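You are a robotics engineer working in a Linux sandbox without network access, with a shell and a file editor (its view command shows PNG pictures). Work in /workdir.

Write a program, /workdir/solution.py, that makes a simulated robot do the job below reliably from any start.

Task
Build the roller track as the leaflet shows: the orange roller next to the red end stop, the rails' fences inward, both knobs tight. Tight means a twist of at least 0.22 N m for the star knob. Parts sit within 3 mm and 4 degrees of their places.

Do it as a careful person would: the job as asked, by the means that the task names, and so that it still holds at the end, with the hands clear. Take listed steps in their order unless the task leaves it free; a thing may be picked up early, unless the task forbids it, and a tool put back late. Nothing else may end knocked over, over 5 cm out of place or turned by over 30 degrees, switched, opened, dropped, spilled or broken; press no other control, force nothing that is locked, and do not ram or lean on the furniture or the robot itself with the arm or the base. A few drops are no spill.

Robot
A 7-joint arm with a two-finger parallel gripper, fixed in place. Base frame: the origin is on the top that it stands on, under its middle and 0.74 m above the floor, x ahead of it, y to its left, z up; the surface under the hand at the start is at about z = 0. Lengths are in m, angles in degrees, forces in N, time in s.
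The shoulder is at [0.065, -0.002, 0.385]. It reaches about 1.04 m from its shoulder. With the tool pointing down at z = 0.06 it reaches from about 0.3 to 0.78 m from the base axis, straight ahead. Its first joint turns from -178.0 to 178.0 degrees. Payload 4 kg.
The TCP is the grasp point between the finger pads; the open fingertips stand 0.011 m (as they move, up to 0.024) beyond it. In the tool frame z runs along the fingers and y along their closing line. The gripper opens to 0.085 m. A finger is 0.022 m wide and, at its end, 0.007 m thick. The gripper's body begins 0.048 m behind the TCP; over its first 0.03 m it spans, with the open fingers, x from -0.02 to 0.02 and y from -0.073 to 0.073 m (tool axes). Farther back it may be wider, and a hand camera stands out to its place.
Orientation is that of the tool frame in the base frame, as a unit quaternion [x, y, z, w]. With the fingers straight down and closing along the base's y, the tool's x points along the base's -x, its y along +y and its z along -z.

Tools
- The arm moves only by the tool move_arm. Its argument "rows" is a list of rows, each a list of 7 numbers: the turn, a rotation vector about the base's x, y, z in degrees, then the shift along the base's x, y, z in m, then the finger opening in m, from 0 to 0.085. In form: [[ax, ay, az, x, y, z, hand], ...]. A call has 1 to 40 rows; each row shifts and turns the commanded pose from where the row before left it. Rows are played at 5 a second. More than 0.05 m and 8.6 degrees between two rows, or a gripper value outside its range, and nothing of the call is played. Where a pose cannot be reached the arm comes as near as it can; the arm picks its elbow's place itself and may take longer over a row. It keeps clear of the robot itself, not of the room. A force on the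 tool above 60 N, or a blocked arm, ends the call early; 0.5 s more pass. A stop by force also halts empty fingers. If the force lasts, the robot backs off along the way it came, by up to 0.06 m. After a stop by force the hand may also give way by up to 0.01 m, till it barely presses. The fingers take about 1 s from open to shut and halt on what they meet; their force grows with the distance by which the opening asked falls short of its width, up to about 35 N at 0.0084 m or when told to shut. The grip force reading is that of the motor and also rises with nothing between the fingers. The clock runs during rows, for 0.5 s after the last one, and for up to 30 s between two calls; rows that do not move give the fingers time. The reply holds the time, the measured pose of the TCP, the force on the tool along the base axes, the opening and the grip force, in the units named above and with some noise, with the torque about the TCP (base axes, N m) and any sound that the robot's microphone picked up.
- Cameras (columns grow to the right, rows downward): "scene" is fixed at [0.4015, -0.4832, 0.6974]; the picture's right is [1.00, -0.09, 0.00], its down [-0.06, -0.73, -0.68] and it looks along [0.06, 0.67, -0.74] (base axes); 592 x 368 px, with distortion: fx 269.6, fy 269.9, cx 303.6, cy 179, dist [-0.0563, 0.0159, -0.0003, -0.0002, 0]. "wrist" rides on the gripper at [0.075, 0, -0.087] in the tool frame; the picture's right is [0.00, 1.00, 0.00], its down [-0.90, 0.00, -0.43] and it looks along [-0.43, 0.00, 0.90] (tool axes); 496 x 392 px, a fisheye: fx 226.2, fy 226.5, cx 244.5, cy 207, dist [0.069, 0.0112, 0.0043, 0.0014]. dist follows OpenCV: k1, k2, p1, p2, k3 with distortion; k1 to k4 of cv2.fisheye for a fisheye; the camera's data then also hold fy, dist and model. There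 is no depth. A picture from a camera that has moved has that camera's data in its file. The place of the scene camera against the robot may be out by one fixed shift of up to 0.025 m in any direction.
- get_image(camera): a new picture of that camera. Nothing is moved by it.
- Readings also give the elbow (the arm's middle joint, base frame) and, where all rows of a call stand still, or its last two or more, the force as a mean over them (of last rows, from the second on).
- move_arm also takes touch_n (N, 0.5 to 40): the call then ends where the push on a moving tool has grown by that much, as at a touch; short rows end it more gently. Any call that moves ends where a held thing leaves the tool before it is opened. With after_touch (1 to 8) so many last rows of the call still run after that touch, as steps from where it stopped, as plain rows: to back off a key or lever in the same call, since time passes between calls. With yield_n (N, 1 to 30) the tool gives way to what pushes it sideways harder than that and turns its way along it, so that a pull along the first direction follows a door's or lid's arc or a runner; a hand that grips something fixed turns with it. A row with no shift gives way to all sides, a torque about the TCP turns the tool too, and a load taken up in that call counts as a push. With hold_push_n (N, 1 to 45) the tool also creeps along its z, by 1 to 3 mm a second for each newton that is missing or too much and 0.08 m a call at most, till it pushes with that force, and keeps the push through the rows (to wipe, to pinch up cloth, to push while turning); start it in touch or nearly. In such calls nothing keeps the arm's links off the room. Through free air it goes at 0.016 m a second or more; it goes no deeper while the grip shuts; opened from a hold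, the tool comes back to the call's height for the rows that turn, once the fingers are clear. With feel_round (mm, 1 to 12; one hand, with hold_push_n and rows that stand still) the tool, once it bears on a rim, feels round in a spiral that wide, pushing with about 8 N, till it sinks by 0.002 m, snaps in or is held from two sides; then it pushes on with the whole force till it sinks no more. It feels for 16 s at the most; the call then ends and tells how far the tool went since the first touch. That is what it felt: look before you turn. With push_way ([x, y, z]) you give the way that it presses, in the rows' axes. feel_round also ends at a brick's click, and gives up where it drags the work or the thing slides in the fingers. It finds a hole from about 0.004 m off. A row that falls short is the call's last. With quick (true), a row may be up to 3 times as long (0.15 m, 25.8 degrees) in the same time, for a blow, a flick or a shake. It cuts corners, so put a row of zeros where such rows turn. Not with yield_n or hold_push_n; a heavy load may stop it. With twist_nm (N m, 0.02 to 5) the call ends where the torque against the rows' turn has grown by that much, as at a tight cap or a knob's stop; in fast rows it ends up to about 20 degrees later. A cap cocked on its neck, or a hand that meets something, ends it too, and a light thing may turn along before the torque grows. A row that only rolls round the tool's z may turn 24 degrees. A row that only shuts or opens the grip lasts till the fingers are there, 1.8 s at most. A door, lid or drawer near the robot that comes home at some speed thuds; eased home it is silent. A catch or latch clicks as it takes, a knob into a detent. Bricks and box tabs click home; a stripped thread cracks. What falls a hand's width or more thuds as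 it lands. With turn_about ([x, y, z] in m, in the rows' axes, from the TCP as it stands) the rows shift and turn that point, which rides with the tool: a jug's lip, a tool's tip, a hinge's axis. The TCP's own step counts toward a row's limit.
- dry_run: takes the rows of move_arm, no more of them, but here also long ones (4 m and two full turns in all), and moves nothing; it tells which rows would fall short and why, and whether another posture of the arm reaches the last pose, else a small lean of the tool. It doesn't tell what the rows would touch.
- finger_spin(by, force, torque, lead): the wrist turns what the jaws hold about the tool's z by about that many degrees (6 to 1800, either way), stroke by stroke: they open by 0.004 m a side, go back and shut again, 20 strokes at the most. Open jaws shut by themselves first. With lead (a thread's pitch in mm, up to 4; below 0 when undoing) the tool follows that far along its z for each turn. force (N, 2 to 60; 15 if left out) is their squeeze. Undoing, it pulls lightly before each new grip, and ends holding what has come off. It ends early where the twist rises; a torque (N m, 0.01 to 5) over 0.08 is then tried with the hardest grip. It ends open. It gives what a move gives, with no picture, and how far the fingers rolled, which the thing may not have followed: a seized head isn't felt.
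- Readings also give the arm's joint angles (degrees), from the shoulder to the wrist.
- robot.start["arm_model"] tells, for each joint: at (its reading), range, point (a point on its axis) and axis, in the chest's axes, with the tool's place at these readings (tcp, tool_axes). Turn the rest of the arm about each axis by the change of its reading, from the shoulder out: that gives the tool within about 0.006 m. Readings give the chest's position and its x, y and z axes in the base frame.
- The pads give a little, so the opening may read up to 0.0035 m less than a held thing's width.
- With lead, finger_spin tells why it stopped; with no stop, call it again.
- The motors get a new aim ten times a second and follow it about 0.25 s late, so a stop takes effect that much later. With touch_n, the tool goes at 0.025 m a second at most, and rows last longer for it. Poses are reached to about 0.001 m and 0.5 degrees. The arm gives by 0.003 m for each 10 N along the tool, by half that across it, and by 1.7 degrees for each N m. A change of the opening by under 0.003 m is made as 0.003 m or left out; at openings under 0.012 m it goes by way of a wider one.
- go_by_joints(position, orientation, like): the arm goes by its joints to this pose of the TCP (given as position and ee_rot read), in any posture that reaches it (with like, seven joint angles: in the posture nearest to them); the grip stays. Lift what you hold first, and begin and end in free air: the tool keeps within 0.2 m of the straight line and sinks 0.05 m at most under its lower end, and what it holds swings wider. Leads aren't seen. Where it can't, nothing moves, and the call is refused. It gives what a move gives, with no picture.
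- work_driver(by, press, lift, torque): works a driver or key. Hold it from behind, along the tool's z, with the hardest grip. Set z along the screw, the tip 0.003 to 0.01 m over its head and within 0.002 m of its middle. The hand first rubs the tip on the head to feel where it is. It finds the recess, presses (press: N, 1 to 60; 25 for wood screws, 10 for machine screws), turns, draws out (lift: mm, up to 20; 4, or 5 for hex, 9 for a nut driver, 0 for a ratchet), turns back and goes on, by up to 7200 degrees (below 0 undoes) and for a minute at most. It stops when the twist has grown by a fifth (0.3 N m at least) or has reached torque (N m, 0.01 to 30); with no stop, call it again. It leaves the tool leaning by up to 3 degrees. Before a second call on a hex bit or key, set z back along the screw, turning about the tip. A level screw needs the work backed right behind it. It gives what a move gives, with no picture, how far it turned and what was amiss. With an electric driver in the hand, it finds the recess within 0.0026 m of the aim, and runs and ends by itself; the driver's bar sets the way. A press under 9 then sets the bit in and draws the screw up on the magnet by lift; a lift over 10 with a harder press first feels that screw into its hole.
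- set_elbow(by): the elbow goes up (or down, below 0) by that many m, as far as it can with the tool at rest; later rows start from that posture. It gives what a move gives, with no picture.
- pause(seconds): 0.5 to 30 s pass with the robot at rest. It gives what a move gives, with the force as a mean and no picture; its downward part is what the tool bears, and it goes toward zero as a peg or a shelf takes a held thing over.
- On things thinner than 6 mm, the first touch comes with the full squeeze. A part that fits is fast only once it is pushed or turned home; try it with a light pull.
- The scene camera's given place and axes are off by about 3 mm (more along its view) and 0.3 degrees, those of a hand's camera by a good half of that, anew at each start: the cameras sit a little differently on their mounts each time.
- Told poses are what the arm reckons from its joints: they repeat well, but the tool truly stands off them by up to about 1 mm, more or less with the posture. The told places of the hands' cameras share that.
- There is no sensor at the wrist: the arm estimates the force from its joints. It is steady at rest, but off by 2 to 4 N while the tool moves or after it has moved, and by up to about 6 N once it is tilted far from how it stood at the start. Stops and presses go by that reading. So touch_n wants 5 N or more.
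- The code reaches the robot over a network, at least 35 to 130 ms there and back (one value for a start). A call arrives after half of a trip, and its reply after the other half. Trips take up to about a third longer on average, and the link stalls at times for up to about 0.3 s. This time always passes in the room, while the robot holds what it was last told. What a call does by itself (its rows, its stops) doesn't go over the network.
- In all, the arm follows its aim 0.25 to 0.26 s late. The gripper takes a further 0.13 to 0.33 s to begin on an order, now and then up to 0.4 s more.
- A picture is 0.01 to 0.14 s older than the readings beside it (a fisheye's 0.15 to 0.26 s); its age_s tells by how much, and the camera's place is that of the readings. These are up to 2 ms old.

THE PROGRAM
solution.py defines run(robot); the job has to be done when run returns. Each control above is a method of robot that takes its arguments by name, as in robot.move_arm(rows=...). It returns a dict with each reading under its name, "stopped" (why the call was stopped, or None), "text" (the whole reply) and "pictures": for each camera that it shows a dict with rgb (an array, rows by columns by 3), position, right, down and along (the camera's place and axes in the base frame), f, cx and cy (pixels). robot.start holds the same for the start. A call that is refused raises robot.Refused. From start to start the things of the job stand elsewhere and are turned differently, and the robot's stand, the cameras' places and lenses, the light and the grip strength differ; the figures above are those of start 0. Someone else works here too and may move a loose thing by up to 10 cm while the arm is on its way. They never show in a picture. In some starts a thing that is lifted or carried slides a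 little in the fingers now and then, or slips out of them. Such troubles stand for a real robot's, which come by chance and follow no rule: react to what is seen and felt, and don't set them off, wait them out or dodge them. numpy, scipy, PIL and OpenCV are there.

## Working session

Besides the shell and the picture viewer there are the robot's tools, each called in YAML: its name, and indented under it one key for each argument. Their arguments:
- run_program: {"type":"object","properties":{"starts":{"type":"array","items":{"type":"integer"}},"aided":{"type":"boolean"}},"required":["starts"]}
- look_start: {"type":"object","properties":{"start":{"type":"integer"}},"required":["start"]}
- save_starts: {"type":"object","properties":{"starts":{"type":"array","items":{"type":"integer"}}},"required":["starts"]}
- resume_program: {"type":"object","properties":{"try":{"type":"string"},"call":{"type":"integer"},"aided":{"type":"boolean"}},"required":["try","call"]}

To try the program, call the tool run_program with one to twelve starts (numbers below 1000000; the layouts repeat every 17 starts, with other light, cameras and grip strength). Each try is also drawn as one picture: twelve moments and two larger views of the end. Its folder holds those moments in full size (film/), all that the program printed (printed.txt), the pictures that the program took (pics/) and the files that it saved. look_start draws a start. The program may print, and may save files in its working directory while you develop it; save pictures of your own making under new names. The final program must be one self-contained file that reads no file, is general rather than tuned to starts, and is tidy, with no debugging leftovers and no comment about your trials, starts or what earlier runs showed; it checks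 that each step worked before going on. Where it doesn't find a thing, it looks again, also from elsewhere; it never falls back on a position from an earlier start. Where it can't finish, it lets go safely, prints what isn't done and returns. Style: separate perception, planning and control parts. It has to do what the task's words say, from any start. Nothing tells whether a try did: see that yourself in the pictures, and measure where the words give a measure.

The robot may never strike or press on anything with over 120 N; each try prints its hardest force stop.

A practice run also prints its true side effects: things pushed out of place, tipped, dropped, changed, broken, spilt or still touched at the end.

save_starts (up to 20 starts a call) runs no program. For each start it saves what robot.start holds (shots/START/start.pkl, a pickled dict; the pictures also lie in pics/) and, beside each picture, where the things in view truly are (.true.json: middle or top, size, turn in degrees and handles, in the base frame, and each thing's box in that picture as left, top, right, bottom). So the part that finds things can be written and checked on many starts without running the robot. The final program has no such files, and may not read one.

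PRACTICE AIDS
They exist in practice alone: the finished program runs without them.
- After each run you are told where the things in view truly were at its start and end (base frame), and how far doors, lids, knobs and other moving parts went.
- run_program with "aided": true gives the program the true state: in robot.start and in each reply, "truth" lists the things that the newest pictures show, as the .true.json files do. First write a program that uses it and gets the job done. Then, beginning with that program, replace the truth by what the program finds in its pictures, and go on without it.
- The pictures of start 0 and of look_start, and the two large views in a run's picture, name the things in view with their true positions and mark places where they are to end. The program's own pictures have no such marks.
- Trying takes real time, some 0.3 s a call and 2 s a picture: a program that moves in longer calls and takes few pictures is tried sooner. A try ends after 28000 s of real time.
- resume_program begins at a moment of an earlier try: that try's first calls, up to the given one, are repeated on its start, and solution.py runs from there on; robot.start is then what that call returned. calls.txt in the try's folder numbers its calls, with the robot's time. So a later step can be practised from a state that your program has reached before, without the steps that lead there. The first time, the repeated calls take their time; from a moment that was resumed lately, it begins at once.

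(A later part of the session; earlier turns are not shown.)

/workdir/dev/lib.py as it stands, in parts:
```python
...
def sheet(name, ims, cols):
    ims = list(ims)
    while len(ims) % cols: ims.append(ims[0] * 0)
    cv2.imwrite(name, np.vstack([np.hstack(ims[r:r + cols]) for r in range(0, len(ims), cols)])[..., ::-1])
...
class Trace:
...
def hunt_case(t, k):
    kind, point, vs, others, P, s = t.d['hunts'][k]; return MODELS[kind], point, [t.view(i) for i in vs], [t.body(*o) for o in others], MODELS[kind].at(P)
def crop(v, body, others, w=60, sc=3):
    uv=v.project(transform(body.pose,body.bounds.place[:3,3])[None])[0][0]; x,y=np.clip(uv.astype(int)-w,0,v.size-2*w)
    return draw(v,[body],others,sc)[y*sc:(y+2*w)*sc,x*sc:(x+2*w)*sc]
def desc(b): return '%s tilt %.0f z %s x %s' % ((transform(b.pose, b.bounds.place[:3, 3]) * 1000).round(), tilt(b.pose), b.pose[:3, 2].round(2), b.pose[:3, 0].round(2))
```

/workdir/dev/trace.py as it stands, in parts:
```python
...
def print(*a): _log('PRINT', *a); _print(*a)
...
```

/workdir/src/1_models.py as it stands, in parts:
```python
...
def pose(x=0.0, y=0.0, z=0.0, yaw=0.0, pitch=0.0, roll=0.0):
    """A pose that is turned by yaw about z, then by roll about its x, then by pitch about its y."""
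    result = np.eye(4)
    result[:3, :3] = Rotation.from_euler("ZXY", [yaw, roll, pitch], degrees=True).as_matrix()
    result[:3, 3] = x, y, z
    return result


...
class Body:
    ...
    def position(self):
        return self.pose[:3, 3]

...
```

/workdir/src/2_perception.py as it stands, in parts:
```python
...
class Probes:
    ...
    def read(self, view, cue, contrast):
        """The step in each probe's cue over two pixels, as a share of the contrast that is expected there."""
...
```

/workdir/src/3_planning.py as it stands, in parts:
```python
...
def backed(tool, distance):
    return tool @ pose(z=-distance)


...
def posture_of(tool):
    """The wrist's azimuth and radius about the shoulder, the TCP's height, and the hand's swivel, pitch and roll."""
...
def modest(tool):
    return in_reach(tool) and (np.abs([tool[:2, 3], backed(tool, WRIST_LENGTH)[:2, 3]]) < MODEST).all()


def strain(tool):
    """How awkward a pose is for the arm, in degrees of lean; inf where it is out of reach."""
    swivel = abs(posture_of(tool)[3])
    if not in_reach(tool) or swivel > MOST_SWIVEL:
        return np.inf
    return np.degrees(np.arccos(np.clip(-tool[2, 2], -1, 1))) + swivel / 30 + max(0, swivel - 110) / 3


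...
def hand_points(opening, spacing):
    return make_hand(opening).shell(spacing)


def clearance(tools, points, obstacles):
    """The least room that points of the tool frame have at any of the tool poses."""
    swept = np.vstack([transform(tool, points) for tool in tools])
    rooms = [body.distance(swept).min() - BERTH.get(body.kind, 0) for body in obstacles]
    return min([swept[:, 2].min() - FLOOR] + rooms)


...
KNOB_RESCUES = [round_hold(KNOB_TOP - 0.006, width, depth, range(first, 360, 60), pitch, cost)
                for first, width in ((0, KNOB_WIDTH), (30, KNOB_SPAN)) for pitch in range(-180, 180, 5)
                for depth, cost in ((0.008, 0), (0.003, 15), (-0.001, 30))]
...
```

```bash
cd /workdir && cat src/4_control.py; cat dev/lib.py dev/trace.py
```

```text
# ======================================================================================
# Control: the arm with its fingers and its camera, and the moves that seat the parts
# ======================================================================================

class Setback(Exception):
    """Something did not go as planned; the step may be tried again."""


def told_pose(state):
    result = pose(*state["position"])
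    result[:3, :3] = Rotation.from_quat(state["ee_rot"]).as_matrix()
    return result


def leg(start, end):
    """The turn (a rotation vector) and the shift from one pose to another, in the base's axes."""
    return np.r_[Rotation.from_matrix(end[:3, :3] @ start[:3, :3].T).as_rotvec(degrees=True), end[:3, 3] - start[:3, 3]]


class Arm:
    """Moves the tool through poses and keeps track of what it holds."""

    ROW_SHIFT, ROW_TURN, QUICK_TURN, CALL_ROWS = 0.045, 8.4, 16.5, 40
    UNWINDING_HEIGHT = 0.38
    TOUCH = {"touch_n": 7.0}
    PRESS = {"hold_push_n": 7.0, "push_way": [0.0, 0.0, -1.0]}

    def __init__(self, robot):
        self.robot, self.state = robot, robot.start
        self.mount, self.bias = None, np.eye(4)
        self.aim, self.asked = self.tool, WIDE_OPEN  # the pose and the opening that the arm was last told
        self.load, self.gripped = None, 0.0  # the held part, posed in the tool frame, and the width that is gripped

    @property
    def tool(self):
        return told_pose(self.state) @ self.bias

    @property
    def opening(self):
        return self.state["grip_width"]

    @property
    def carried(self):
        return self.load.at(self.tool @ self.load.pose)

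    def call(self, name, **arguments):
        try:
            return getattr(self.robot, name)(**arguments)
        except self.robot.Refused as refusal:
            raise Setback(f"{name} was refused: {refusal}") from refusal

    def play(self, path, **guards):
        """Goes through the tool poses, and tells whether it was stopped early."""
        rows, longest_turn = [], self.QUICK_TURN if guards.get("quick") else self.ROW_TURN
        for step in map(leg, [self.aim] + path[:-1], path):
            count = int(max(np.linalg.norm(step[:3]) / longest_turn, np.linalg.norm(step[3:]) / self.ROW_SHIFT)) + 1
            rows += [(step / count).tolist() + [self.asked]] * count
        for first in range(0, len(rows), self.CALL_ROWS):
            self.state = self.call("move_arm", rows=rows[first:first + self.CALL_ROWS], **guards)
            if self.state["stopped"]:
                break
        stopped = bool(self.state["stopped"])
        self.aim = self.tool if stopped or "hold_push_n" in guards else path[-1]
        self.check_load()
        return stopped

    def check_load(self):
        if self.load and self.opening < 0.6 * self.gripped:
            kind, self.load = self.load.kind, None
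            raise Setback(f"the {kind} slipped out of the fingers")

    def rest(self, seconds=0.5):
        self.state = self.call("pause", seconds=seconds)
        self.check_load()

    def follow(self, path, **guards):
        """Goes through tool poses that lie in free air."""
        stopped, self.aim = self.play(path, **guards), self.tool
        if stopped:
            self.rest(1.0)
        if stopped or np.linalg.norm(self.tool[:3, 3] - path[-1][:3, 3]) > 0.012:
            raise Setback("the arm was held up on its way")

    def unwind(self):
        """High above the bench, brings the arm back to its plain posture: the elbow up and the forearm unturned."""
        self.play([raised(self.tool, max(0, self.UNWINDING_HEIGHT - self.tool[2, 3]))])
        azimuth = np.clip(posture_of(self.tool)[0], -70, 70)
        plain = tool_in([azimuth, 0.36, self.UNWINDING_HEIGHT, 0, 0, 0])
        self.state = self.call("go_by_joints", position=plain[:3, 3].tolist(),
                               orientation=Rotation.from_matrix(plain[:3, :3]).as_quat().tolist(),
                               like=[float(azimuth), 15, 0, 100, 0, 65, 0])
        self.aim = self.tool

    def travel(self, goal, obstacles):
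        if not self.load and max(abs(self.state["joint angles"][joint]) for joint in (2, 4)) > 95:
            with suppress(Setback):
                self.unwind()
        winding = self.state["joint angles"][6]
        route = plan_route(self.tool, goal, winding, max(self.opening, self.asked), self.load, obstacles)
        if route is None:
            raise Setback("no clear way was found")
        self.follow(route)

    def feel_to(self, goal):
        """Goes slowly toward the goal till it touches something, and tells how far short of it the tool is."""
        self.play([goal], **self.TOUCH)
        return np.linalg.norm(self.tool[:3, 3] - goal[:3, 3])

    def set_opening(self, opening):
        self.load, self.asked = None, opening
        self.play([self.aim])

    def shoot(self):
        """A picture of the hand's camera, taken at rest, and the tool's pose as told beside it."""
        self.rest()
        return self.call("get_image", camera="wrist")["pictures"]["wrist"], told_pose(self.state)

    def look(self):
        picture, told = self.shoot()
        view = View(picture, self.opening, self.mount)
        self.bias, self.aim = inverse(told) @ view.tool, view.tool
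        return view


def above(arm, goal):
    return arm.tool[2, 3] - goal[2, 3]


def lay_roller(arm, goal, _):
    """Lowers the axles into their slots, and tells whether they went in; on a slot's rim they stay 0.012 m too high."""
    arm.follow([raised(goal, 0.018)])
    arm.feel_to(raised(goal, -0.001))
    return above(arm, goal) < 0.009


def lay_rail(arm, goal, doubt):
    """Lowers the rail over its stud, felt for within doubt mm, onto its pins, and tells whether it lies flat."""
    arm.follow([raised(goal, 0.042), raised(goal, 0.032)])
    arm.follow([raised(goal, 0.021)])
    arm.feel_to(raised(goal, -0.001))
    if above(arm, goal) > 0.010:
        arm.play([arm.aim] * 3, feel_round=doubt, **arm.PRESS)
    if 0.002 < above(arm, goal) < 0.010:
        stud = arm.carried.position
        arm.play([turned(arm.aim, stud, angle) for angle in (0, 0.8, 1.6, 0.8, 0, -0.8, -1.6, -0.8, 0)], **arm.PRESS)
    return above(arm, goal) < 0.0038


def start_knob(arm, goal, doubt):
    """Lowers the knob over its stud, felt for within doubt mm, and starts the thread, and tells whether it went on."""
    arm.follow([raised(goal, 0.019)])
    arm.feel_to(raised(goal, THREAD_LENGTH - 0.001))
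    if above(arm, goal) > THREAD_LENGTH + 0.002:
        arm.play([arm.aim] * 3, feel_round=doubt, **arm.PRESS)
    if above(arm, goal) > THREAD_LENGTH + 0.002:
        return False
    arm.play([turned(arm.aim, arm.carried.position, angle) for angle in np.linspace(0, -FIRST_TURN, 9)], **arm.PRESS)
    return above(arm, goal) > 0.002


class Screwer:
    """Turns a knob down its stud stroke by stroke, and keeps track of the knob's axis, height and turn."""

    # Readings of the twist hold up to 0.3 N m of the wrist's own friction.
    ALERT_TWIST, PRISING_TWIST, TIGHT_TWIST = 0.6, 0.4, 0.85
    NUDGE, LAST_STRETCH = 5.0, 90.0

    def __init__(self, arm, strokes, knob, bottom):
        self.arm, self.strokes, self.bottom = arm, strokes, bottom
        self.centre, self.yaw = knob.position.copy(), heading(knob.pose)
        self.yaw += self.way_back()
        self.to_go = (self.centre[2] - bottom) / THREAD_PITCH * 360
        self.twists = []

    def way_back(self):
        """The widest turn back after which the fingers meet the knob's flats again."""
        return (self.strokes.start + 8 - self.yaw) // 60 * 60

    def tool_at(self, yaw):
        return pose(*self.centre) @ knob_pinch(yaw, self.strokes.pitch)

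    def arc(self, end):
        return [self.tool_at(yaw) for yaw in np.linspace(self.yaw, end, int(abs(end - self.yaw) / 16) + 2)[1:]]

    def recentre(self):
        """The shut fingers draw the hand onto the knob's axis along their closing line."""
        closing = self.arm.tool[:2, 1]
        self.centre[:2] += closing * (closing @ (self.arm.tool - self.tool_at(self.yaw))[:2, 3])

    def turn(self, end, **guards):
        """Turns the gripped knob to that yaw, and tells whether it got there."""
        stopped = self.arm.play(self.arc(end), **guards)
        middle = (self.yaw + end) / 2
        reached = middle + wrap(heading(self.arm.tool @ DOWN) - middle) if stopped else end
        self.to_go -= self.yaw - reached
        self.centre[2], self.yaw = self.bottom + max(0, self.to_go) * THREAD_PITCH / 360, reached
        return not stopped

    def resists(self):
        """Turns on by a few small steps, and tells whether the knob resists as a tight one does.

        Its lobes prise the fingers apart only at about 0.4 N m; a strong grip gives way later still.
        """
        for _ in range(4):
            if self.yaw > self.strokes.end - self.NUDGE:
                self.turn(self.yaw - self.NUDGE)
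                self.twists.append(self.arm.state["ft_torque"][2])
                prised = self.arm.opening > KNOB_WIDTH + 0.0009 and np.mean(self.twists[-2:]) > self.PRISING_TWIST
                if prised or np.mean(self.twists[-3:]) > self.TIGHT_TWIST:
                    return True
        return False

    def stroke(self):
        """Grips the knob and turns it as far as the arm can, and tells whether it got tight on the way."""
        self.arm.set_opening(0.0)
        if not KNOB_WIDTH - 0.003 < self.arm.opening < KNOB_WIDTH + 0.006:
            raise Setback("the fingers did not shut on the knob")
        self.recentre()
        self.twists = [0.0]
        while self.yaw > self.strokes.end + 1:
            free_to = max(self.strokes.end, self.yaw - self.to_go + self.LAST_STRETCH)
            ran_freely = free_to < self.yaw - 1 and self.turn(free_to, quick=True, twist_nm=self.ALERT_TWIST)
            if not ran_freely and self.resists():
                return True
        self.recentre()
        return False

    def tighten(self):
        if self.arm.feel_to(self.tool_at(self.yaw)) > 0.003:
            raise Setback("the fingers met something on their way to the knob")
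        while not self.stroke():
            if self.to_go < -540:
                raise Setback("the knob does not get tight")
            self.arm.set_opening(HANDLING["knob"].release)
            start = self.yaw + self.way_back()
            self.arm.follow(self.arc(start), quick=True)
            self.yaw = start
        if self.to_go > 540:
            raise Setback("the knob resists before it is down on its rail")
import glob, pickle, json, sys, time
for _f in sorted(glob.glob('/workdir/src/[1-9]*.py')): exec(compile(open(_f).read(), _f, 'exec'))
np.set_printoptions(precision=2, suppress=True, linewidth=200)
def tool_of(r):
    T = np.eye(4); T[:3,:3] = Rotation.from_quat(r['ee_rot']).as_matrix(); T[:3,3] = r['position']; return T
M0 = np.eye(4); M0[:3,3] = .07506, 0, -.08727; M0[:3,:3] = Rotation.from_euler('ZYX', [90, 0, -25.48], degrees=True).as_matrix()
def mkview(l, r, err=np.zeros(3)):
    v = View(r['pictures']['wrist'], l['grip_width'], Mount(M0, np.asarray(err))); v.rgb = r['pictures']['wrist']['rgb']; return v
def oldlog(run, err=np.zeros(3)):
    return {n: mkview(l, r, err) for n, l, r in pickle.load(open(run + '/log.pkl', 'rb')) if 'wrist' in r['pictures']}
def shot(i, err=np.zeros(3)):
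    d = pickle.load(open(f'/workdir/shots/{i}/start.pkl', 'rb')); return mkview(d, d, err)
def draw(view, bodies, others=(), sc=2, hand=False, im=None):
    if im is None: im = cv2.resize(view.rgb, None, fx=sc, fy=sc, interpolation=cv2.INTER_CUBIC)
    for b in bodies:
        p = Probes(view, b, [o for o in list(bodies) + list(others) if o is not b], 2.0)
        if not len(p.pixels): continue
        m, f = p.peaks()
        for uv, mm, ff in zip(p.pixels, m, f):
            c = (0, 255, 0) if ff and abs(mm) < 0.8 else (255, 0, 255) if ff else (255, 0, 0)
            cv2.circle(im, tuple(np.rint(((uv + .5) * sc - .5) * 16).astype(int).tolist()), 14, c, -1, cv2.LINE_AA, 4)
    if hand:
        X, Y = np.meshgrid(np.arange(496.), np.arange(392.)); d, m = cast([view.hand], view.eye, view.rays(np.stack([X, Y], -1).reshape(-1, 2)))
        mk = cv2.resize(np.isfinite(d).reshape(392, 496).astype(np.uint8), None, fx=sc, fy=sc, interpolation=cv2.INTER_NEAREST)
        im[cv2.morphologyEx(mk, cv2.MORPH_GRADIENT, np.ones((2, 2))) > 0] = (0, 255, 255)
    return im
def sheet(name, ims, cols):
    ims = list(ims)
    while len(ims) % cols: ims.append(ims[0] * 0)
    cv2.imwrite(name, np.vstack([np.hstack(ims[r:r + cols]) for r in range(0, len(ims), cols)])[..., ::-1])
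def mm(o): return np.r_[o[:3] * 1000, o[3:]]
def refine_dims(make, dims, items, free, sigma=0.002, rounds=3, bias=True):
    """items: list of (view, pose, others, slack, extra) ; jointly fits dims and per-item poses"""
    dims = dict(dims); items = [list(i) for i in items]; cur = [i[1] for i in items]
    for _ in range(rounds):
        n = len(free); N = n + 6 * len(items); A = np.zeros((N, N)); b = np.zeros(N)
        for k, (v, T0, others, slack, extra) in enumerate(items):
            body = make(*extra, dims).at(cur[k]); p = Probes(v, body, others, 2.5)
            if len(p.index) < 5: continue
            m, f = p.peaks(); J = np.zeros((len(m), N)); J[:, n + 6 * k:n + 6 * k + 6] = p.levers
            for j, key in enumerate(free):
                d2 = dict(dims); d2[key] += 1e-6; loc = make(*extra, d2).at(cur[k]).edges(v.eye)[0]
                if len(loc) != len(body.edges(v.eye)[0]): continue
                J[:, j] = ((v.project(transform(cur[k], loc[p.index]))[0] - p.pixels) * p.across).sum(1) / 1e-6
            w = f / (1 + (m / 0.7) ** 2); A += (J.T * w) @ J; b += (J.T * w) @ m
            s = slice(n + 6 * k, n + 6 * k + 6); A[s, s] += np.diag(np.array(slack, float) ** -2); b[s] -= offset(T0, cur[k]) / np.array(slack, float) ** 2
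        A[:n, :n] += np.eye(n) / sigma ** 2; A += np.eye(N) * 1e-6
        x = np.linalg.solve(A, b)
        for j, key in enumerate(free): dims[key] += x[j]
        cur = [nudged(c, x[n + 6 * k:n + 6 * k + 6]) for k, c in enumerate(cur)]
    sd = np.sqrt(np.diag(np.linalg.inv(A)))[:n]
    print(' '.join(f'{k}={dims[k]*1000:.2f}({s*1000:.2f})' for k, s in zip(free, sd)))
    return dims, cur
def truth(i):
    T={}
    for j in range(i%17,57,17):
        for f in glob.glob(f'/workdir/shots/{j}/pics/*.true.json'):
            for t in json.load(open(f))['things']:
                k={'track frame':'frame','guide rail':'rail','star knob':'knob','brake roller':'orange roller'}.get(t['name'],t['name'])
                c=np.array(t['centre'][:2]); y=t['yaw']
                if k=='leaflet': y+=90; c=c-0.092*np.array([np.cos(np.radians(y)),np.sin(np.radians(y))])
                if 'roller' in k: y+=90
                if not any(np.hypot(*(c-o[:2]))<.01 for o in T.get(k,[])): T.setdefault(k,[]).append(np.r_[c,y])
    return T
def surveylog(run):
    L=pickle.load(open(run+'/log.pkl','rb')); m=calibrate([(r['pictures']['wrist'],tool_of(l)) for n,l,r in L]); V=[]
    for n,l,r in L: v=View(r['pictures']['wrist'],l['grip_width'],m); v.rgb=r['pictures']['wrist']['rgb']; V.append(v)
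    return V,m
class Trace:
    def __init__(s, run):
        s.d = pickle.load(open(sorted(glob.glob(f'/workdir/runs/{run}*/trace.pkl'),key=len)[0], 'rb')); s.fits = s.d['fits']; s.cache = {}
    def view(s, n):
        if n not in s.cache:
            p, o, m, _ = s.d['views'][n]; v = View(p, o, Mount(*m)); v.rgb = p['rgb']; s.cache[n] = v
        return s.cache[n]
    def body(s, kind, P): return {**MODELS, 'stand': STAND, 'rack': RACK}[kind].at(P)
    def case(s, k):
        n, kind, guess, res, others, slack, reach, sup, who = s.fits[k]
        return s.view(n), s.body(kind, guess), s.body(kind, res), [s.body(*o) for o in others], slack, reach
    def pic(s, k, sc=2, body=None):
        v, g, r, o, _, _ = s.case(k); im = draw(v, [body or r], o, sc)
        cv2.putText(im, f'fit{k} {s.fits[k][1]} {s.fits[k][7]:.2f}', (5, 22), 0, .7, (255, 255, 255), 2); return im
def oldframepic(t,k,sc=2):
    v,g,r,o,_,_=t.case(k); rails=[pose(0,s*STUD_LINE,BEAM_TOP,90-90*s) for s in (-1,1)]
    return t.pic(k,sc,joined(FRAME,RAIL,rails).at(r.pose))
def full_track(nrail=2, nroll=5, knobs=0):
    S=SEATS[:nroll]+SEATS[5:5+nrail]+SEATS[7:7+knobs]
    return make_track([MODELS[s.kind].at(pose(s.x,s.y,s.z,s.yaw)) for s in S])
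def picviews(run, after=8):
    """groups of survey views of a run, from its pics folder"""
    groups=[[]]
    for k,f in enumerate(sorted(glob.glob(f'/workdir/runs/{run}/pics/*_wrist.png'))):
        j=json.load(open(f[:-3]+'json'))
        if j['position'][2]>.38 and k>0: j['rgb']=cv2.imread(f)[...,::-1].copy(); groups[-1].append(j)
        elif groups[-1]: groups.append([])
    m=calibrate([(p,camera_pose(p)@inverse(M0)) for p in groups[0][:5]]); out=[]
    for g in groups:
        V=[View(p,WIDE_OPEN,m) for p in g]
        for v,p in zip(V,g): v.rgb=p['rgb']
        if V: out.append(V)
    return out
def bench_with(n):
    b=Bench()
    for s in SEATS[:n]: b.fitted[s]=pose(s.x,s.y,s.z,s.yaw)
    return b
def hunt_case(t, k):
    kind, point, vs, others, P, s = t.d['hunts'][k]; return MODELS[kind], point, [t.view(i) for i in vs], [t.body(*o) for o in others], MODELS[kind].at(P)
def crop(v, body, others, w=60, sc=3):
    uv=v.project(transform(body.pose,body.bounds.place[:3,3])[None])[0][0]; x,y=np.clip(uv.astype(int)-w,0,v.size-2*w)
    return draw(v,[body],others,sc)[y*sc:(y+2*w)*sc,x*sc:(x+2*w)*sc]
def desc(b): return '%s tilt %.0f z %s x %s' % ((transform(b.pose, b.bounds.place[:3, 3]) * 1000).round(), tilt(b.pose), b.pose[:3, 2].round(2), b.pose[:3, 0].round(2))


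# ---- development trace (not part of the final file) ----
import pickle, sys, time, traceback
_T = {'lines': [], 'views': [], 'fits': [], 'truth': [], 'n': 0, 'state': None}
np.set_printoptions(precision=2, suppress=True, linewidth=220)
def _log(*a): _T['lines'].append(' '.join(str(x) for x in a))
def _mm(o): return np.r_[o[:3] * 1000, o[3:]]
class _Robot:
    def __init__(s, r): s.r = r; s.start = r.start; s.Refused = r.Refused
    def __getattr__(s, name):
        def call(**k):
            out = getattr(s.r, name)(**k); _T['n'] += 1
            if out.get('truth'): _T['truth'].append((_T['n'], out['truth']))
            if 'position' in out:
                _T['state'] = out; who = [f.name for f in traceback.extract_stack()[-7:-1] if f.name not in ('play', '_pl', 'call', 'advance', 'run', 'build', 'fit_next')]
                extra = [l for l in out['text'].split('\n') if l.split(':')[0] not in ('time', 'position', 'ee_rot', 'force', 'mean force', 'ft_torque', 'grip_width', 'grip_force', 'joint angles', 'elbow', 'chest position', 'chest axes', "joints allow a turn about the tool's z of")]
                p = posture_of(told_pose(out))
                _log(f"#{_T['n']} {out['time']:.1f} {'.'.join(who)} {len(k.get('rows', []))}", [x for x in k if x not in ('rows', 'seconds', 'push_way') and k[x]] or '', out['position'], 'y%.1f p%.1f r%.1f' % (wrap(p[0] + p[3]), p[4], p[5]), 'F', out['force'], 'T', out['ft_torque'], 'g', out['grip_width'], out['grip_force'], 'J', [int(j) for j in out['joint angles']], *[e.replace('the force on the tool changed by as much as was asked', 'touch').split('; the commanded')[0] for e in extra])
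            return out
        return call
_View_init = View.__init__
def _vi(self, picture, opening, mount):
    _View_init(self, picture, opening, mount); self.number = len(_T['views']); _T['views'].append((picture, opening, tuple(mount), _T['n']))
View.__init__ = _vi
_fit = fit
def fit(body, views, others, slack, reach=10):
    r = _fit(body, views, others, slack, reach); who = [f.name for f in traceback.extract_stack()[-6:-1]]
    if 'identify' in who: _T.setdefault('idf', []).append(r)
    elif body.kind != 'fingers':
        _T['fits'].append((views[0].number, body.kind, body.pose, r.body.pose, [(o.kind, o.pose) for o in others], list(slack), reach, r.support, who))
        if 'search' not in who: _log(f"    fit{len(_T['fits']) - 1} v{views[0].number} {who[-2]}.{who[-1]} {body.kind} s{r.support:.2f} n{r.seen} moved", _mm(offset(body.pose, r.body.pose)), 'at', np.round(r.body.position * 1000, 1), round(heading(r.body.pose), 1))
    return r
_play = Arm.play
def _pl(self, path, **g):
    r = _play(self, path, **g)
    _T['lines'][-1] += ' miss ' + str(np.round(np.r_[leg(path[-1], self.tool)[3:] * 1000, leg(path[-1], self.tool)[:3]], 1)); return r
Arm.play = _pl
_stock = Bench.take_stock
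def _ts(self, views):
    t = time.process_time(); _stock(self, views); _log('    stock %.1fs' % (time.process_time() - t), [(b.kind, *np.round(b.position, 3).tolist(), round(heading(b.pose))) for b in self.bodies()[1:]], 'lacks', {k: self.lacks(k) for k in HANDLING if self.lacks(k)})
Bench.take_stock = _ts
def _desc(b): return '%s tilt %.0f z %s x %s' % ((transform(b.pose, b.bounds.place[:3, 3]) * 1000).round(), tilt(b.pose), b.pose[:3, 2].round(2), b.pose[:3, 0].round(2))
_identify = identify
def identify(model, point, views, others):
    t = time.process_time(); _T['idf'] = []; r = _identify(model, point, views, others); f = best_of(_T['idf'][-4:])
    _T.setdefault('hunts', []).append((model.kind, point, [v.number for v in views], [(o.kind, o.pose) for o in others], f.body.pose, f.support))
    _log('    HUNT%d' % (len(_T['hunts']) - 1), model.kind, (point * 1000).round(), len(views), 'views %.0fs s%.2f n%d' % (time.process_time() - t, f.support, f.seen), _desc(f.body), 'OK' if r.support > FALLEN[model.kind].least else 'no %.2f' % r.support); return r
_hunt = Job.hunt
def _hu(self, kind, views, cleared):
    _T.setdefault('surveys', []).append((kind, [v.number for v in views], [(o.kind, o.pose) for o in self.bench.bodies()], _T['n'], len(_T.get('hunts', [])))); return _hunt(self, kind, views, cleared)
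Job.hunt = _hu
_right = plan_righting
def plan_righting(part, sites, obstacles):
    t = time.process_time(); r = _right(part, sites, obstacles)
    _log('    RIGHT %.0fs' % (time.process_time() - t), _desc(part), *([] if r is None else ['take', posture_of(part.pose @ r.grasp), 'put', posture_of(r.put), 'w', r.hold.width, r.hold.cost, '->', _desc(part.at(r.put @ inverse(r.grasp)))])); return r
_unwind = Arm.unwind
def _uw(self): _log('    UNWIND'); _unwind(self)
Arm.unwind = _uw
_print = print
def print(*a): _log('PRINT', *a); _print(*a)
_run = run
def run(robot):
    t = time.time()
    try: _run(_Robot(robot))
    except Exception: _log(traceback.format_exc()); raise
    finally:
        _log('real time', time.time() - t, 'cpu', time.process_time())
        open('trace.txt', 'w').write('\n'.join(_T['lines']) + '\n'); pickle.dump({k: _T.get(k, []) for k in ('views', 'fits', 'truth', 'hunts', 'surveys')}, open('trace.pkl', 'wb'))
```

View /workdir/runs/029_start33/film.png

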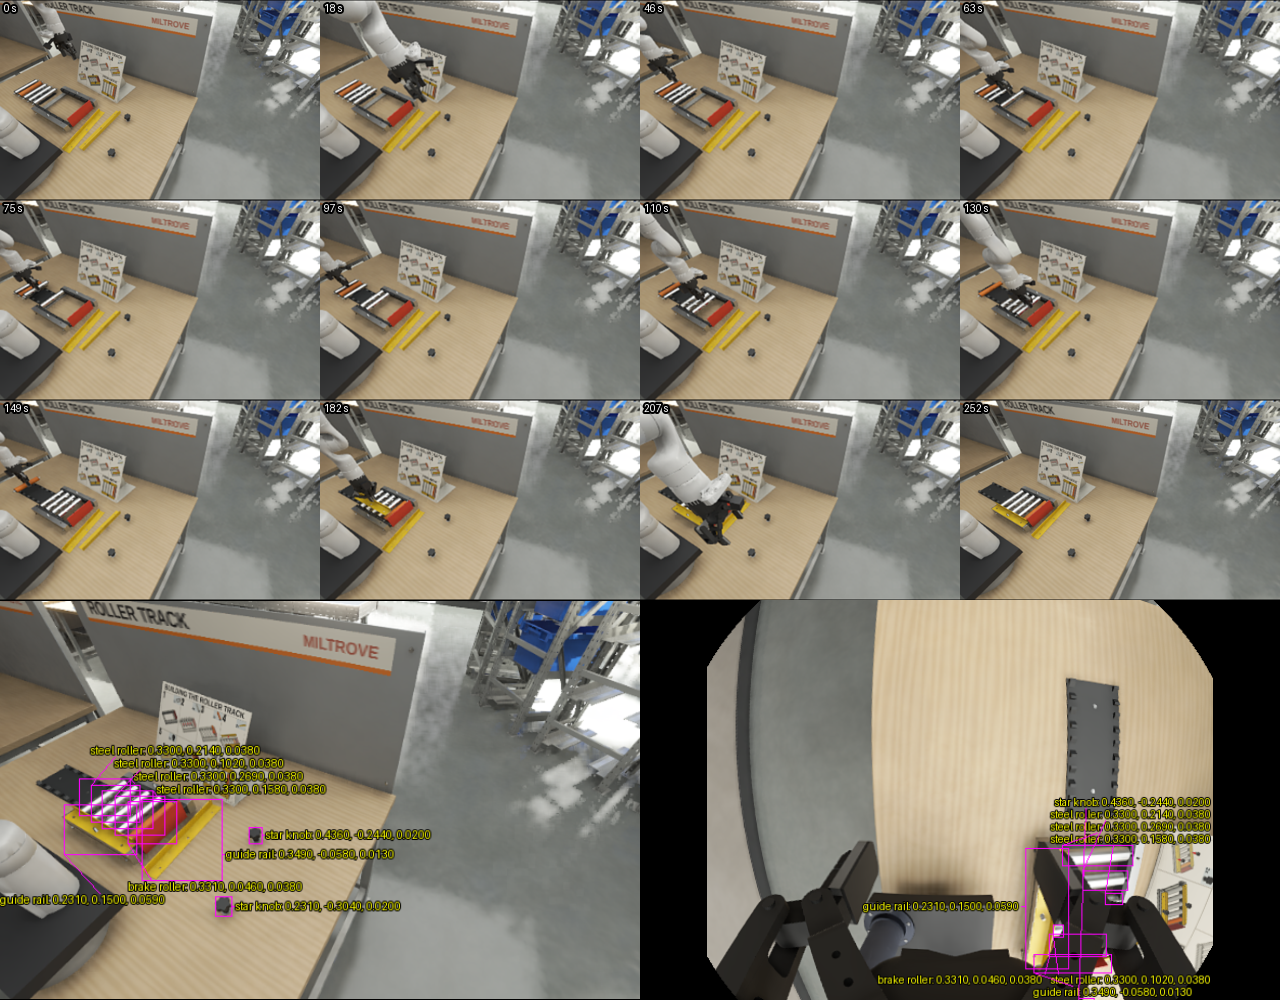

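```bash
cd /workdir && for s in 17 31; do grep -n "HUNT\|RIGHT\|PRINT" runs/029_start$s/trace.txt; done; cat dev/drop.py; cat dev/p1.py | head -40
python3 - <<'E'
exec(open('/workdir/dev/lib.py').read())
ims=[]
for s in (17,31):
    t=Trace(f'029_start{s}')
    for k in range(len(t.d['hunts']))[-1:]:
        m,p,vs,o,b=hunt_case(t,k)
        ims+= [crop(v,b,o,w=80 if s==17 else 120,sc=3 if s==17 else 2) for v in vs][:4]
        while len(ims)%4: ims.append(ims[0]*0)
sheet('m1.png',ims,4)
E
```

```text
158:PRINT DROP rail 4 of 20
161:PRINT Setback: the rail slipped out of the fingers
181:    HUNT0 rail [293. -21.   9.] 3 views 14s s0.86 n617 [294. -22.  20.] tilt 90 z [-0.16 -0.99 -0.  ] x [ 0.99 -0.16  0.  ] OK
182:    RIGHT 0s [294. -22.  20.] tilt 90 z [-0.16 -0.99 -0.  ] x [ 0.99 -0.16  0.  ] take [-4.33  0.3   0.05 -4.99 11.93  0.05] put [ 16.84   0.37   0.04  -6.68  12.   -42.  ] w 0.003 0 -> [ 393. -131.   22.] tilt 48 z [ 0.13 -0.73  0.67] x [ 0.98  0.18 -0.  ]
239:PRINT DROP knob 22 of 25
242:PRINT Setback: the knob slipped out of the fingers
288:    HUNT1 knob [286. 184.  52.] 4 views 31s s0.45 n413 [284. 174.  51.] tilt 130 z [ 0.01  0.76 -0.65] x [-0.79 -0.39 -0.47] no 0.45
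297:    HUNT2 knob [380.  80.  31.] 4 views 24s s0.36 n137 [392.  66.  22.] tilt 81 z [0.01 0.99 0.16] x [-0.03  0.16 -0.99] no 0.00
303:    HUNT3 knob [ -69. -174.   87.] 2 views 7s s0.08 n206 [-140. -179.   75.] tilt 57 z [0.84 0.   0.55] x [ 0.55 -0.01 -0.84] no 0.08
310:    HUNT4 knob [302.  83.  24.] 3 views 21s s0.52 n154 [316.  84.  20.] tilt 77 z [-0.02 -0.97  0.23] x [-0.19 -0.22 -0.96] no 0.00
311:    RIGHT 6s [284. 174.  51.] tilt 130 z [ 0.01  0.76 -0.65] x [-0.79 -0.39 -0.47]
332:    RIGHT 7s [284. 174.  51.] tilt 130 z [ 0.01  0.76 -0.65] x [-0.79 -0.39 -0.47]
333:PRINT Setback: the hand can't get at the knob
336:PRINT Not done: left knob not fitted
153:PRINT DROP rail 3 of 17
156:PRINT Setback: the rail slipped out of the fingers
178:    HUNT0 rail [418.  -5.   9.] 4 views 17s s0.74 n836 [417.  -3.   2.] tilt 143 z [ 0.17  0.58 -0.8 ] x [ 0.96 -0.28  0.  ] OK
179:    RIGHT 0s [417.  -3.   2.] tilt 143 z [ 0.17  0.58 -0.8 ] x [ 0.96 -0.28  0.  ]
203:    RIGHT 0s [417.  -3.   2.] tilt 143 z [ 0.17  0.58 -0.8 ] x [ 0.96 -0.28  0.  ]
204:PRINT Setback: the hand can't get at the rail
207:PRINT Not done: left rail not fitted, right knob not fitted, left knob not fitted


# ---- development only: injected drops ----
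_D = {'rng': None, 'drops': Counter(), 'last': False}
_DROP_MAX, _DROP_LATE, _TIGHTEN, _ROLLERS, _TIME = {'rail': 2, 'knob': 2}, 0.0, False, False, 1500
_DROP_P = {}
_travel = Arm.travel
def _tr(self, goal, obstacles):
    if _D['rng'] is None: _D['rng'] = np.random.default_rng(int(self.robot.start['pictures']['wrist']['rgb'].sum()))
    if not (self.load and _D['drops'][self.load.kind] < _DROP_MAX.get(self.load.kind, 0) and traceback.extract_stack()[-2].name == 'aim' and self.tool[2, 3] < 0.2
            and np.linalg.norm(self.tool[:2, 3] - goal[:2, 3]) > 0.08 and _D['rng'].random() < _DROP_P.get(self.load.kind, 1)):
        return _travel(self, goal, obstacles)
    path = plan_route(self.tool, goal, self.state["joint angles"][6], max(self.opening, self.asked), self.load, obstacles)
    if path is None: return _travel(self, goal, obstacles)
    rows = []
    for step in map(leg, [self.aim] + path[:-1], path):
        count = int(max(np.linalg.norm(step[:3]) / self.ROW_TURN, np.linalg.norm(step[3:]) / self.ROW_SHIFT)) + 1
        rows += [(step / count).tolist() + [0.0] for _ in range(count)]
    k = int(_D['rng'].integers(int(_DROP_LATE * len(rows)), len(rows))); rows = rows[:k + 4]; w = self.gripped + 0.012
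    for r in rows[k:]: r[6] = w
    rows += [[0.0] * 6 + [w]] * 3
    _D['drops'][self.load.kind] += 1; print('DROP', self.load.kind, k, 'of', len(path))
    for first in range(0, len(rows), 40): self.state = self.call('move_arm', rows=rows[first:first + 40])
    self.aim = self.tool; self.play([self.aim])
Arm.travel = _tr
_tighten = Job.tighten
def _tg(self, seat):
    if _TIGHTEN: _tighten(self, seat)
    else: self.bench.tight.add(seat)
Job.tighten = _tg
_advance = Job.advance
def _ad(self):
    if self.arm.state['time'] > _TIME or _D.get('misses', 0) >= 1: self.TRIES = 0; return
    try: _advance(self)
    except Setback as s:
        if 'was found' in str(s) or "get at" in str(s): _D['misses'] = _D.get('misses', 0) + 1
        raise
Job.advance = _ad
_build = Job.build
def _bu(self):
    if not _ROLLERS: del SEATS[:5]
    _build(self)
Job.build = _bu
_take_stock = Bench.take_stock
def _tk(self, views):
    _take_stock(self, views)
Bench.take_stock = _tk
exec(open('dev/lib.py').read())
def bench_of(i):
    T=truth(i); b=Bench(); x,y,a=T['frame'][0]; b.frame=FRAME.at(pose(x,y,0,a)); x,y,a=T['leaflet'][0]; b.leaflet=LEAFLET.at(pose(x,y,0,a))
    for k in HANDLING:
        for x,y,a in T[k]:
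            b.loose.append(MODELS[k].at(pose(x,y,.019 if 'roller' in k else 0,a)@(pose(y=.00375) if k=='rail' else np.eye(4))))
    return b
def P(t): p=posture_of(t); return '(r%.2f s%d p%d r%d)'%(p[1],p[3],round(p[4]),round(p[5]))
if __name__=='__main__':
  for i in map(int,sys.argv[1:]) if len(sys.argv)>1 else range(17):
    b=bench_of(i); t0=time.time(); here=tool_in([-85,.3,.32,0,-15,0]); out=[]
    for s in SEATS:
        k=s.kind; tr=plan_next(b.parts(k),{q:b.target(q) for q in b.free_seats(k)},b.bodies())
        if tr is None: out.append(k+' NONE'); break
        take=tr.part.pose@tr.grasp; put=b.target(tr.seat)@tr.put; H=HANDLING[k]
        r1=plan_route(here,backed(take,APPROACH),posture_of(here)[3],H.ready,None,b.bodies()); b.loose.remove(tr.part)
        lo=b.target(tr.seat)@pose(*H.lookout)@tr.put
        r2=plan_route(raised(take,LIFT),lo,posture_of(take)[3],tr.hold.width,tr.part.at(inverse(tr.grasp)),b.bodies())
        o=f'{k[:2]} {P(take)}{P(put)} z'+('%.2f'%r1[0][2,3] if r1 else 'NOROUTE')+'/'+('%.2f'%r2[0][2,3] if r2 else 'NOROUTE')
        if k=='rail': o+=' x%.2f'%tr.grasp[0,3]
        b.fitted[tr.seat]=inverse(b.frame.pose)@b.target(tr.seat); here=backed(put,.07)
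        if k=='knob':
            st=plan_strokes(b.target(tr.seat)[:3,3],b.bodies(but=tr.seat)); o+=' st p%d %d'%(st.pitch,st.start-st.end) if st else ' NOSTROKE'
        if k!='steel roller' or s==SEATS[3] or 'NO' in o: out.append(o)
    print(i,'%.0fs'%(time.time()-t0),' | '.join(out),flush=True)
```

View /workdir/m1.png

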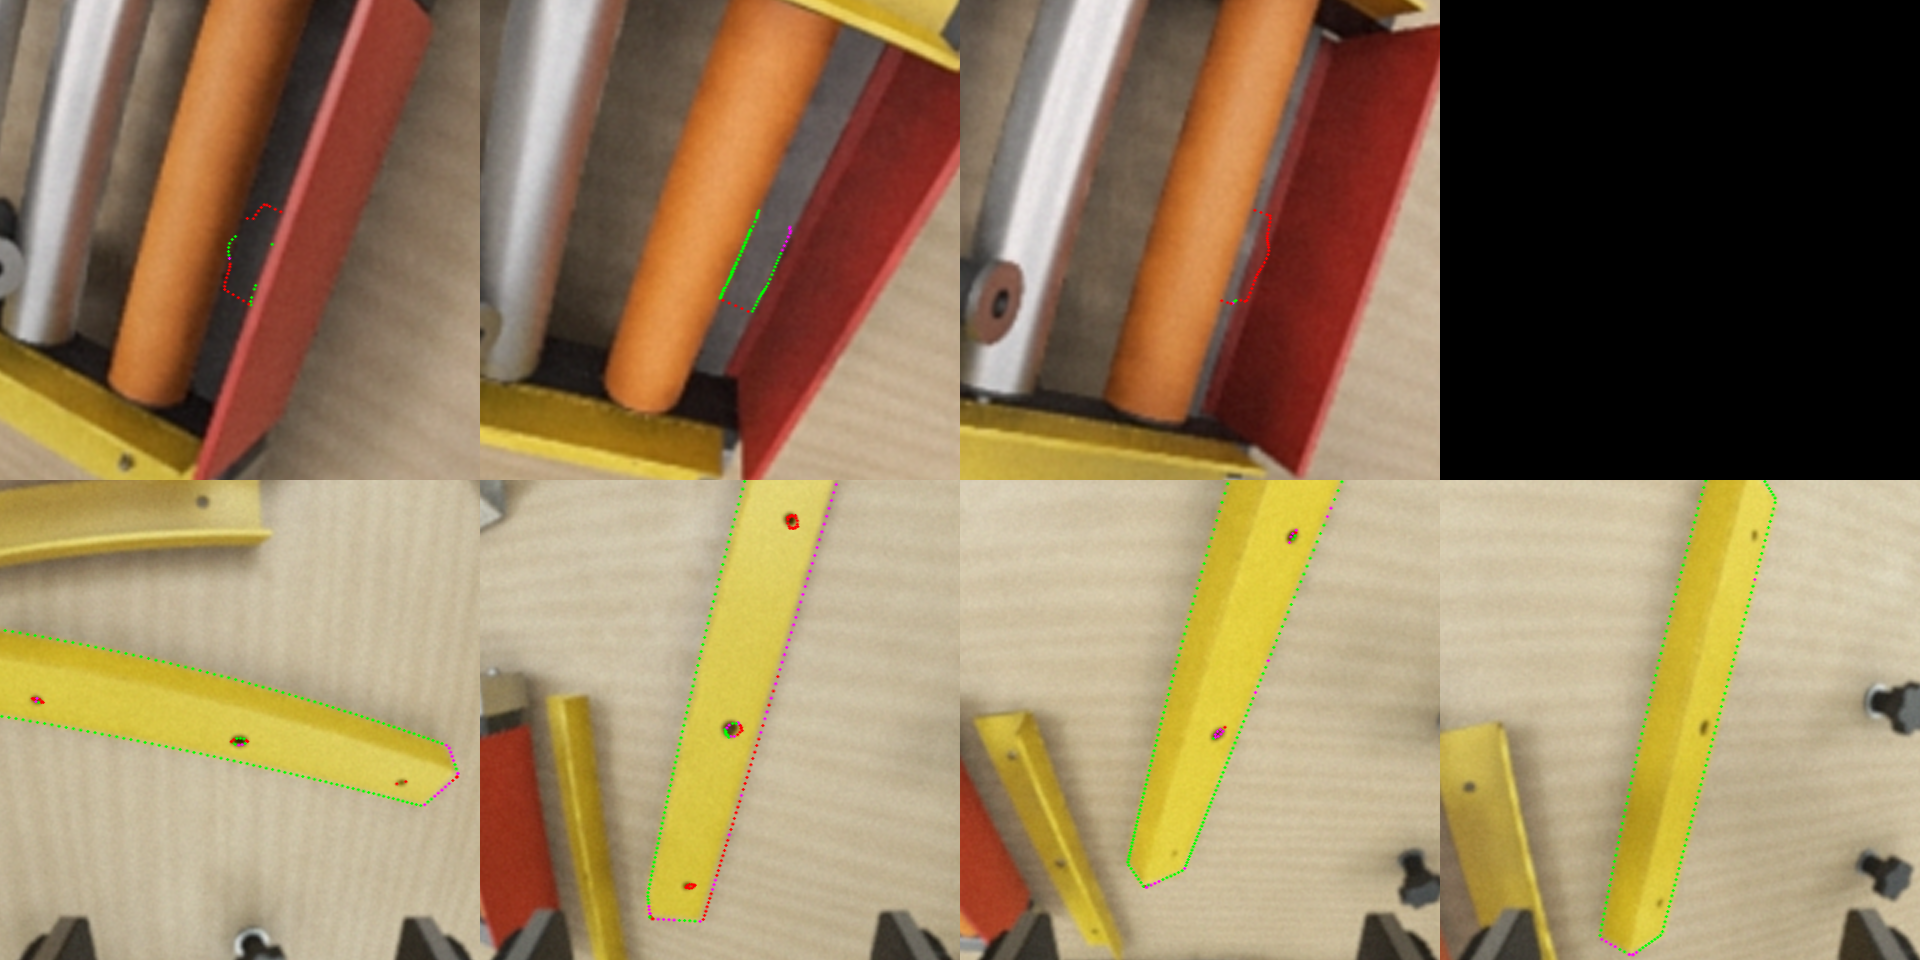

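```bash
cd /workdir && python3 - <<'E'
exec(open('/workdir/dev/lib.py').read())
t=Trace('029_start17')
m,p,vs,o,b=hunt_case(t,1)
sheet('m1.png',[crop(v,b,o,w=60,sc=4) for v in vs],4)
print(desc(b), [(x.kind, x.position.round(3)) for x in o])
res=[]
for hold in KNOB_RESCUES:
    for tool in hold.tools:
        T=b.pose@tool
        if modest(T) and strain(T)<60:
            pts=np.vstack([hand_points(w,0.006) for w in (hold.width,0.05)])
            c=min(clearance([e],pts,o) for e in (T,backed(T,.02),backed(T,.05)))
            pts=np.vstack([hand_points(w,0.006) for w in (hold.width,round(hold.width+0.008,3))])
            c2=min(clearance([e],pts,o) for e in (T,backed(T,.02),backed(T,.05)))
            res.append((c*1000,c2*1000,hold.width,hold.cost,strain(T),*posture_of(T)[3:]))
res=np.array(res); print(res[np.argsort(-res[:,0])][:12])
E
grep -l "not where it was seen" runs/0*/printed.txt | while read f; do grep -H "not where it was seen" $f | head -1; done | awk -F'Setback:' '{print $2}' | sort | uniq -c
```

```text
[284. 174.  51.] tilt 130 z [ 0.01  0.76 -0.65] x [-0.79 -0.39 -0.47] [('stand', array([0., 0., 0.])), ('leaflet', array([0.54, 0.24, 0.  ])), ('rack', array([0.33, 0.41, 0.02])), ('rack', array([0.33, 0.47, 0.02])), ('rack', array([0.33, 0.64, 0.02])), ('rack', array([0.33, 0.53, 0.02])), ('rack', array([0.33, 0.58, 0.02])), ('knob', array([ 0.41, -0.28,  0.  ])), ('frame', array([ 0.33,  0.2 , -0.  ])), ('steel roller', array([0.33, 0.32, 0.04])), ('steel roller', array([0.33, 0.27, 0.04])), ('steel roller', array([0.33, 0.21, 0.04])), ('steel roller', array([0.33, 0.15, 0.04])), ('orange roller', array([0.33, 0.1 , 0.04])), ('rail', array([0.23, 0.2 , 0.05])), ('rail', array([0.43, 0.2 , 0.05]))]
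[[  -1.42   -1.31    0.03   30.      7.58   50.31    0.72   -5.86]
 [  -1.42   -1.31    0.03   30.     16.79 -129.69   -0.72    5.86]
 [  -1.44   -1.32    0.03   30.     26.13 -138.    -10.72    5.86]
 [  -1.44   -1.32    0.03   30.     13.6    42.     10.72   -5.86]
 [  -1.44   -1.38    0.03   30.      9.71   45.82    5.72   -5.86]
 [  -1.44   -1.38    0.03   30.     20.71 -134.18   -5.72    5.86]
 [  -1.46   -1.46    0.03   30.     31.86 -141.23  -15.72    5.86]
 [  -1.46   -1.46    0.03   30.     18.04   38.77   15.72   -5.86]
 [  -1.65   -1.73    0.03   30.     37.61 -143.94  -20.72    5.86]
 [  -1.65   -1.73    0.03   30.     22.7    36.06   20.72   -5.86]
 [  -1.86   -1.88    0.03   15.     13.6    42.15   10.72   -5.86]
 [  -1.86   -1.88    0.03   15.     26.07 -137.85  -10.72    5.86]]
      1  the frame is not where it was seen
      8  the knob is not where it was seen
      8  the part is not where it was seen
     14  the rail is not where it was seen
```

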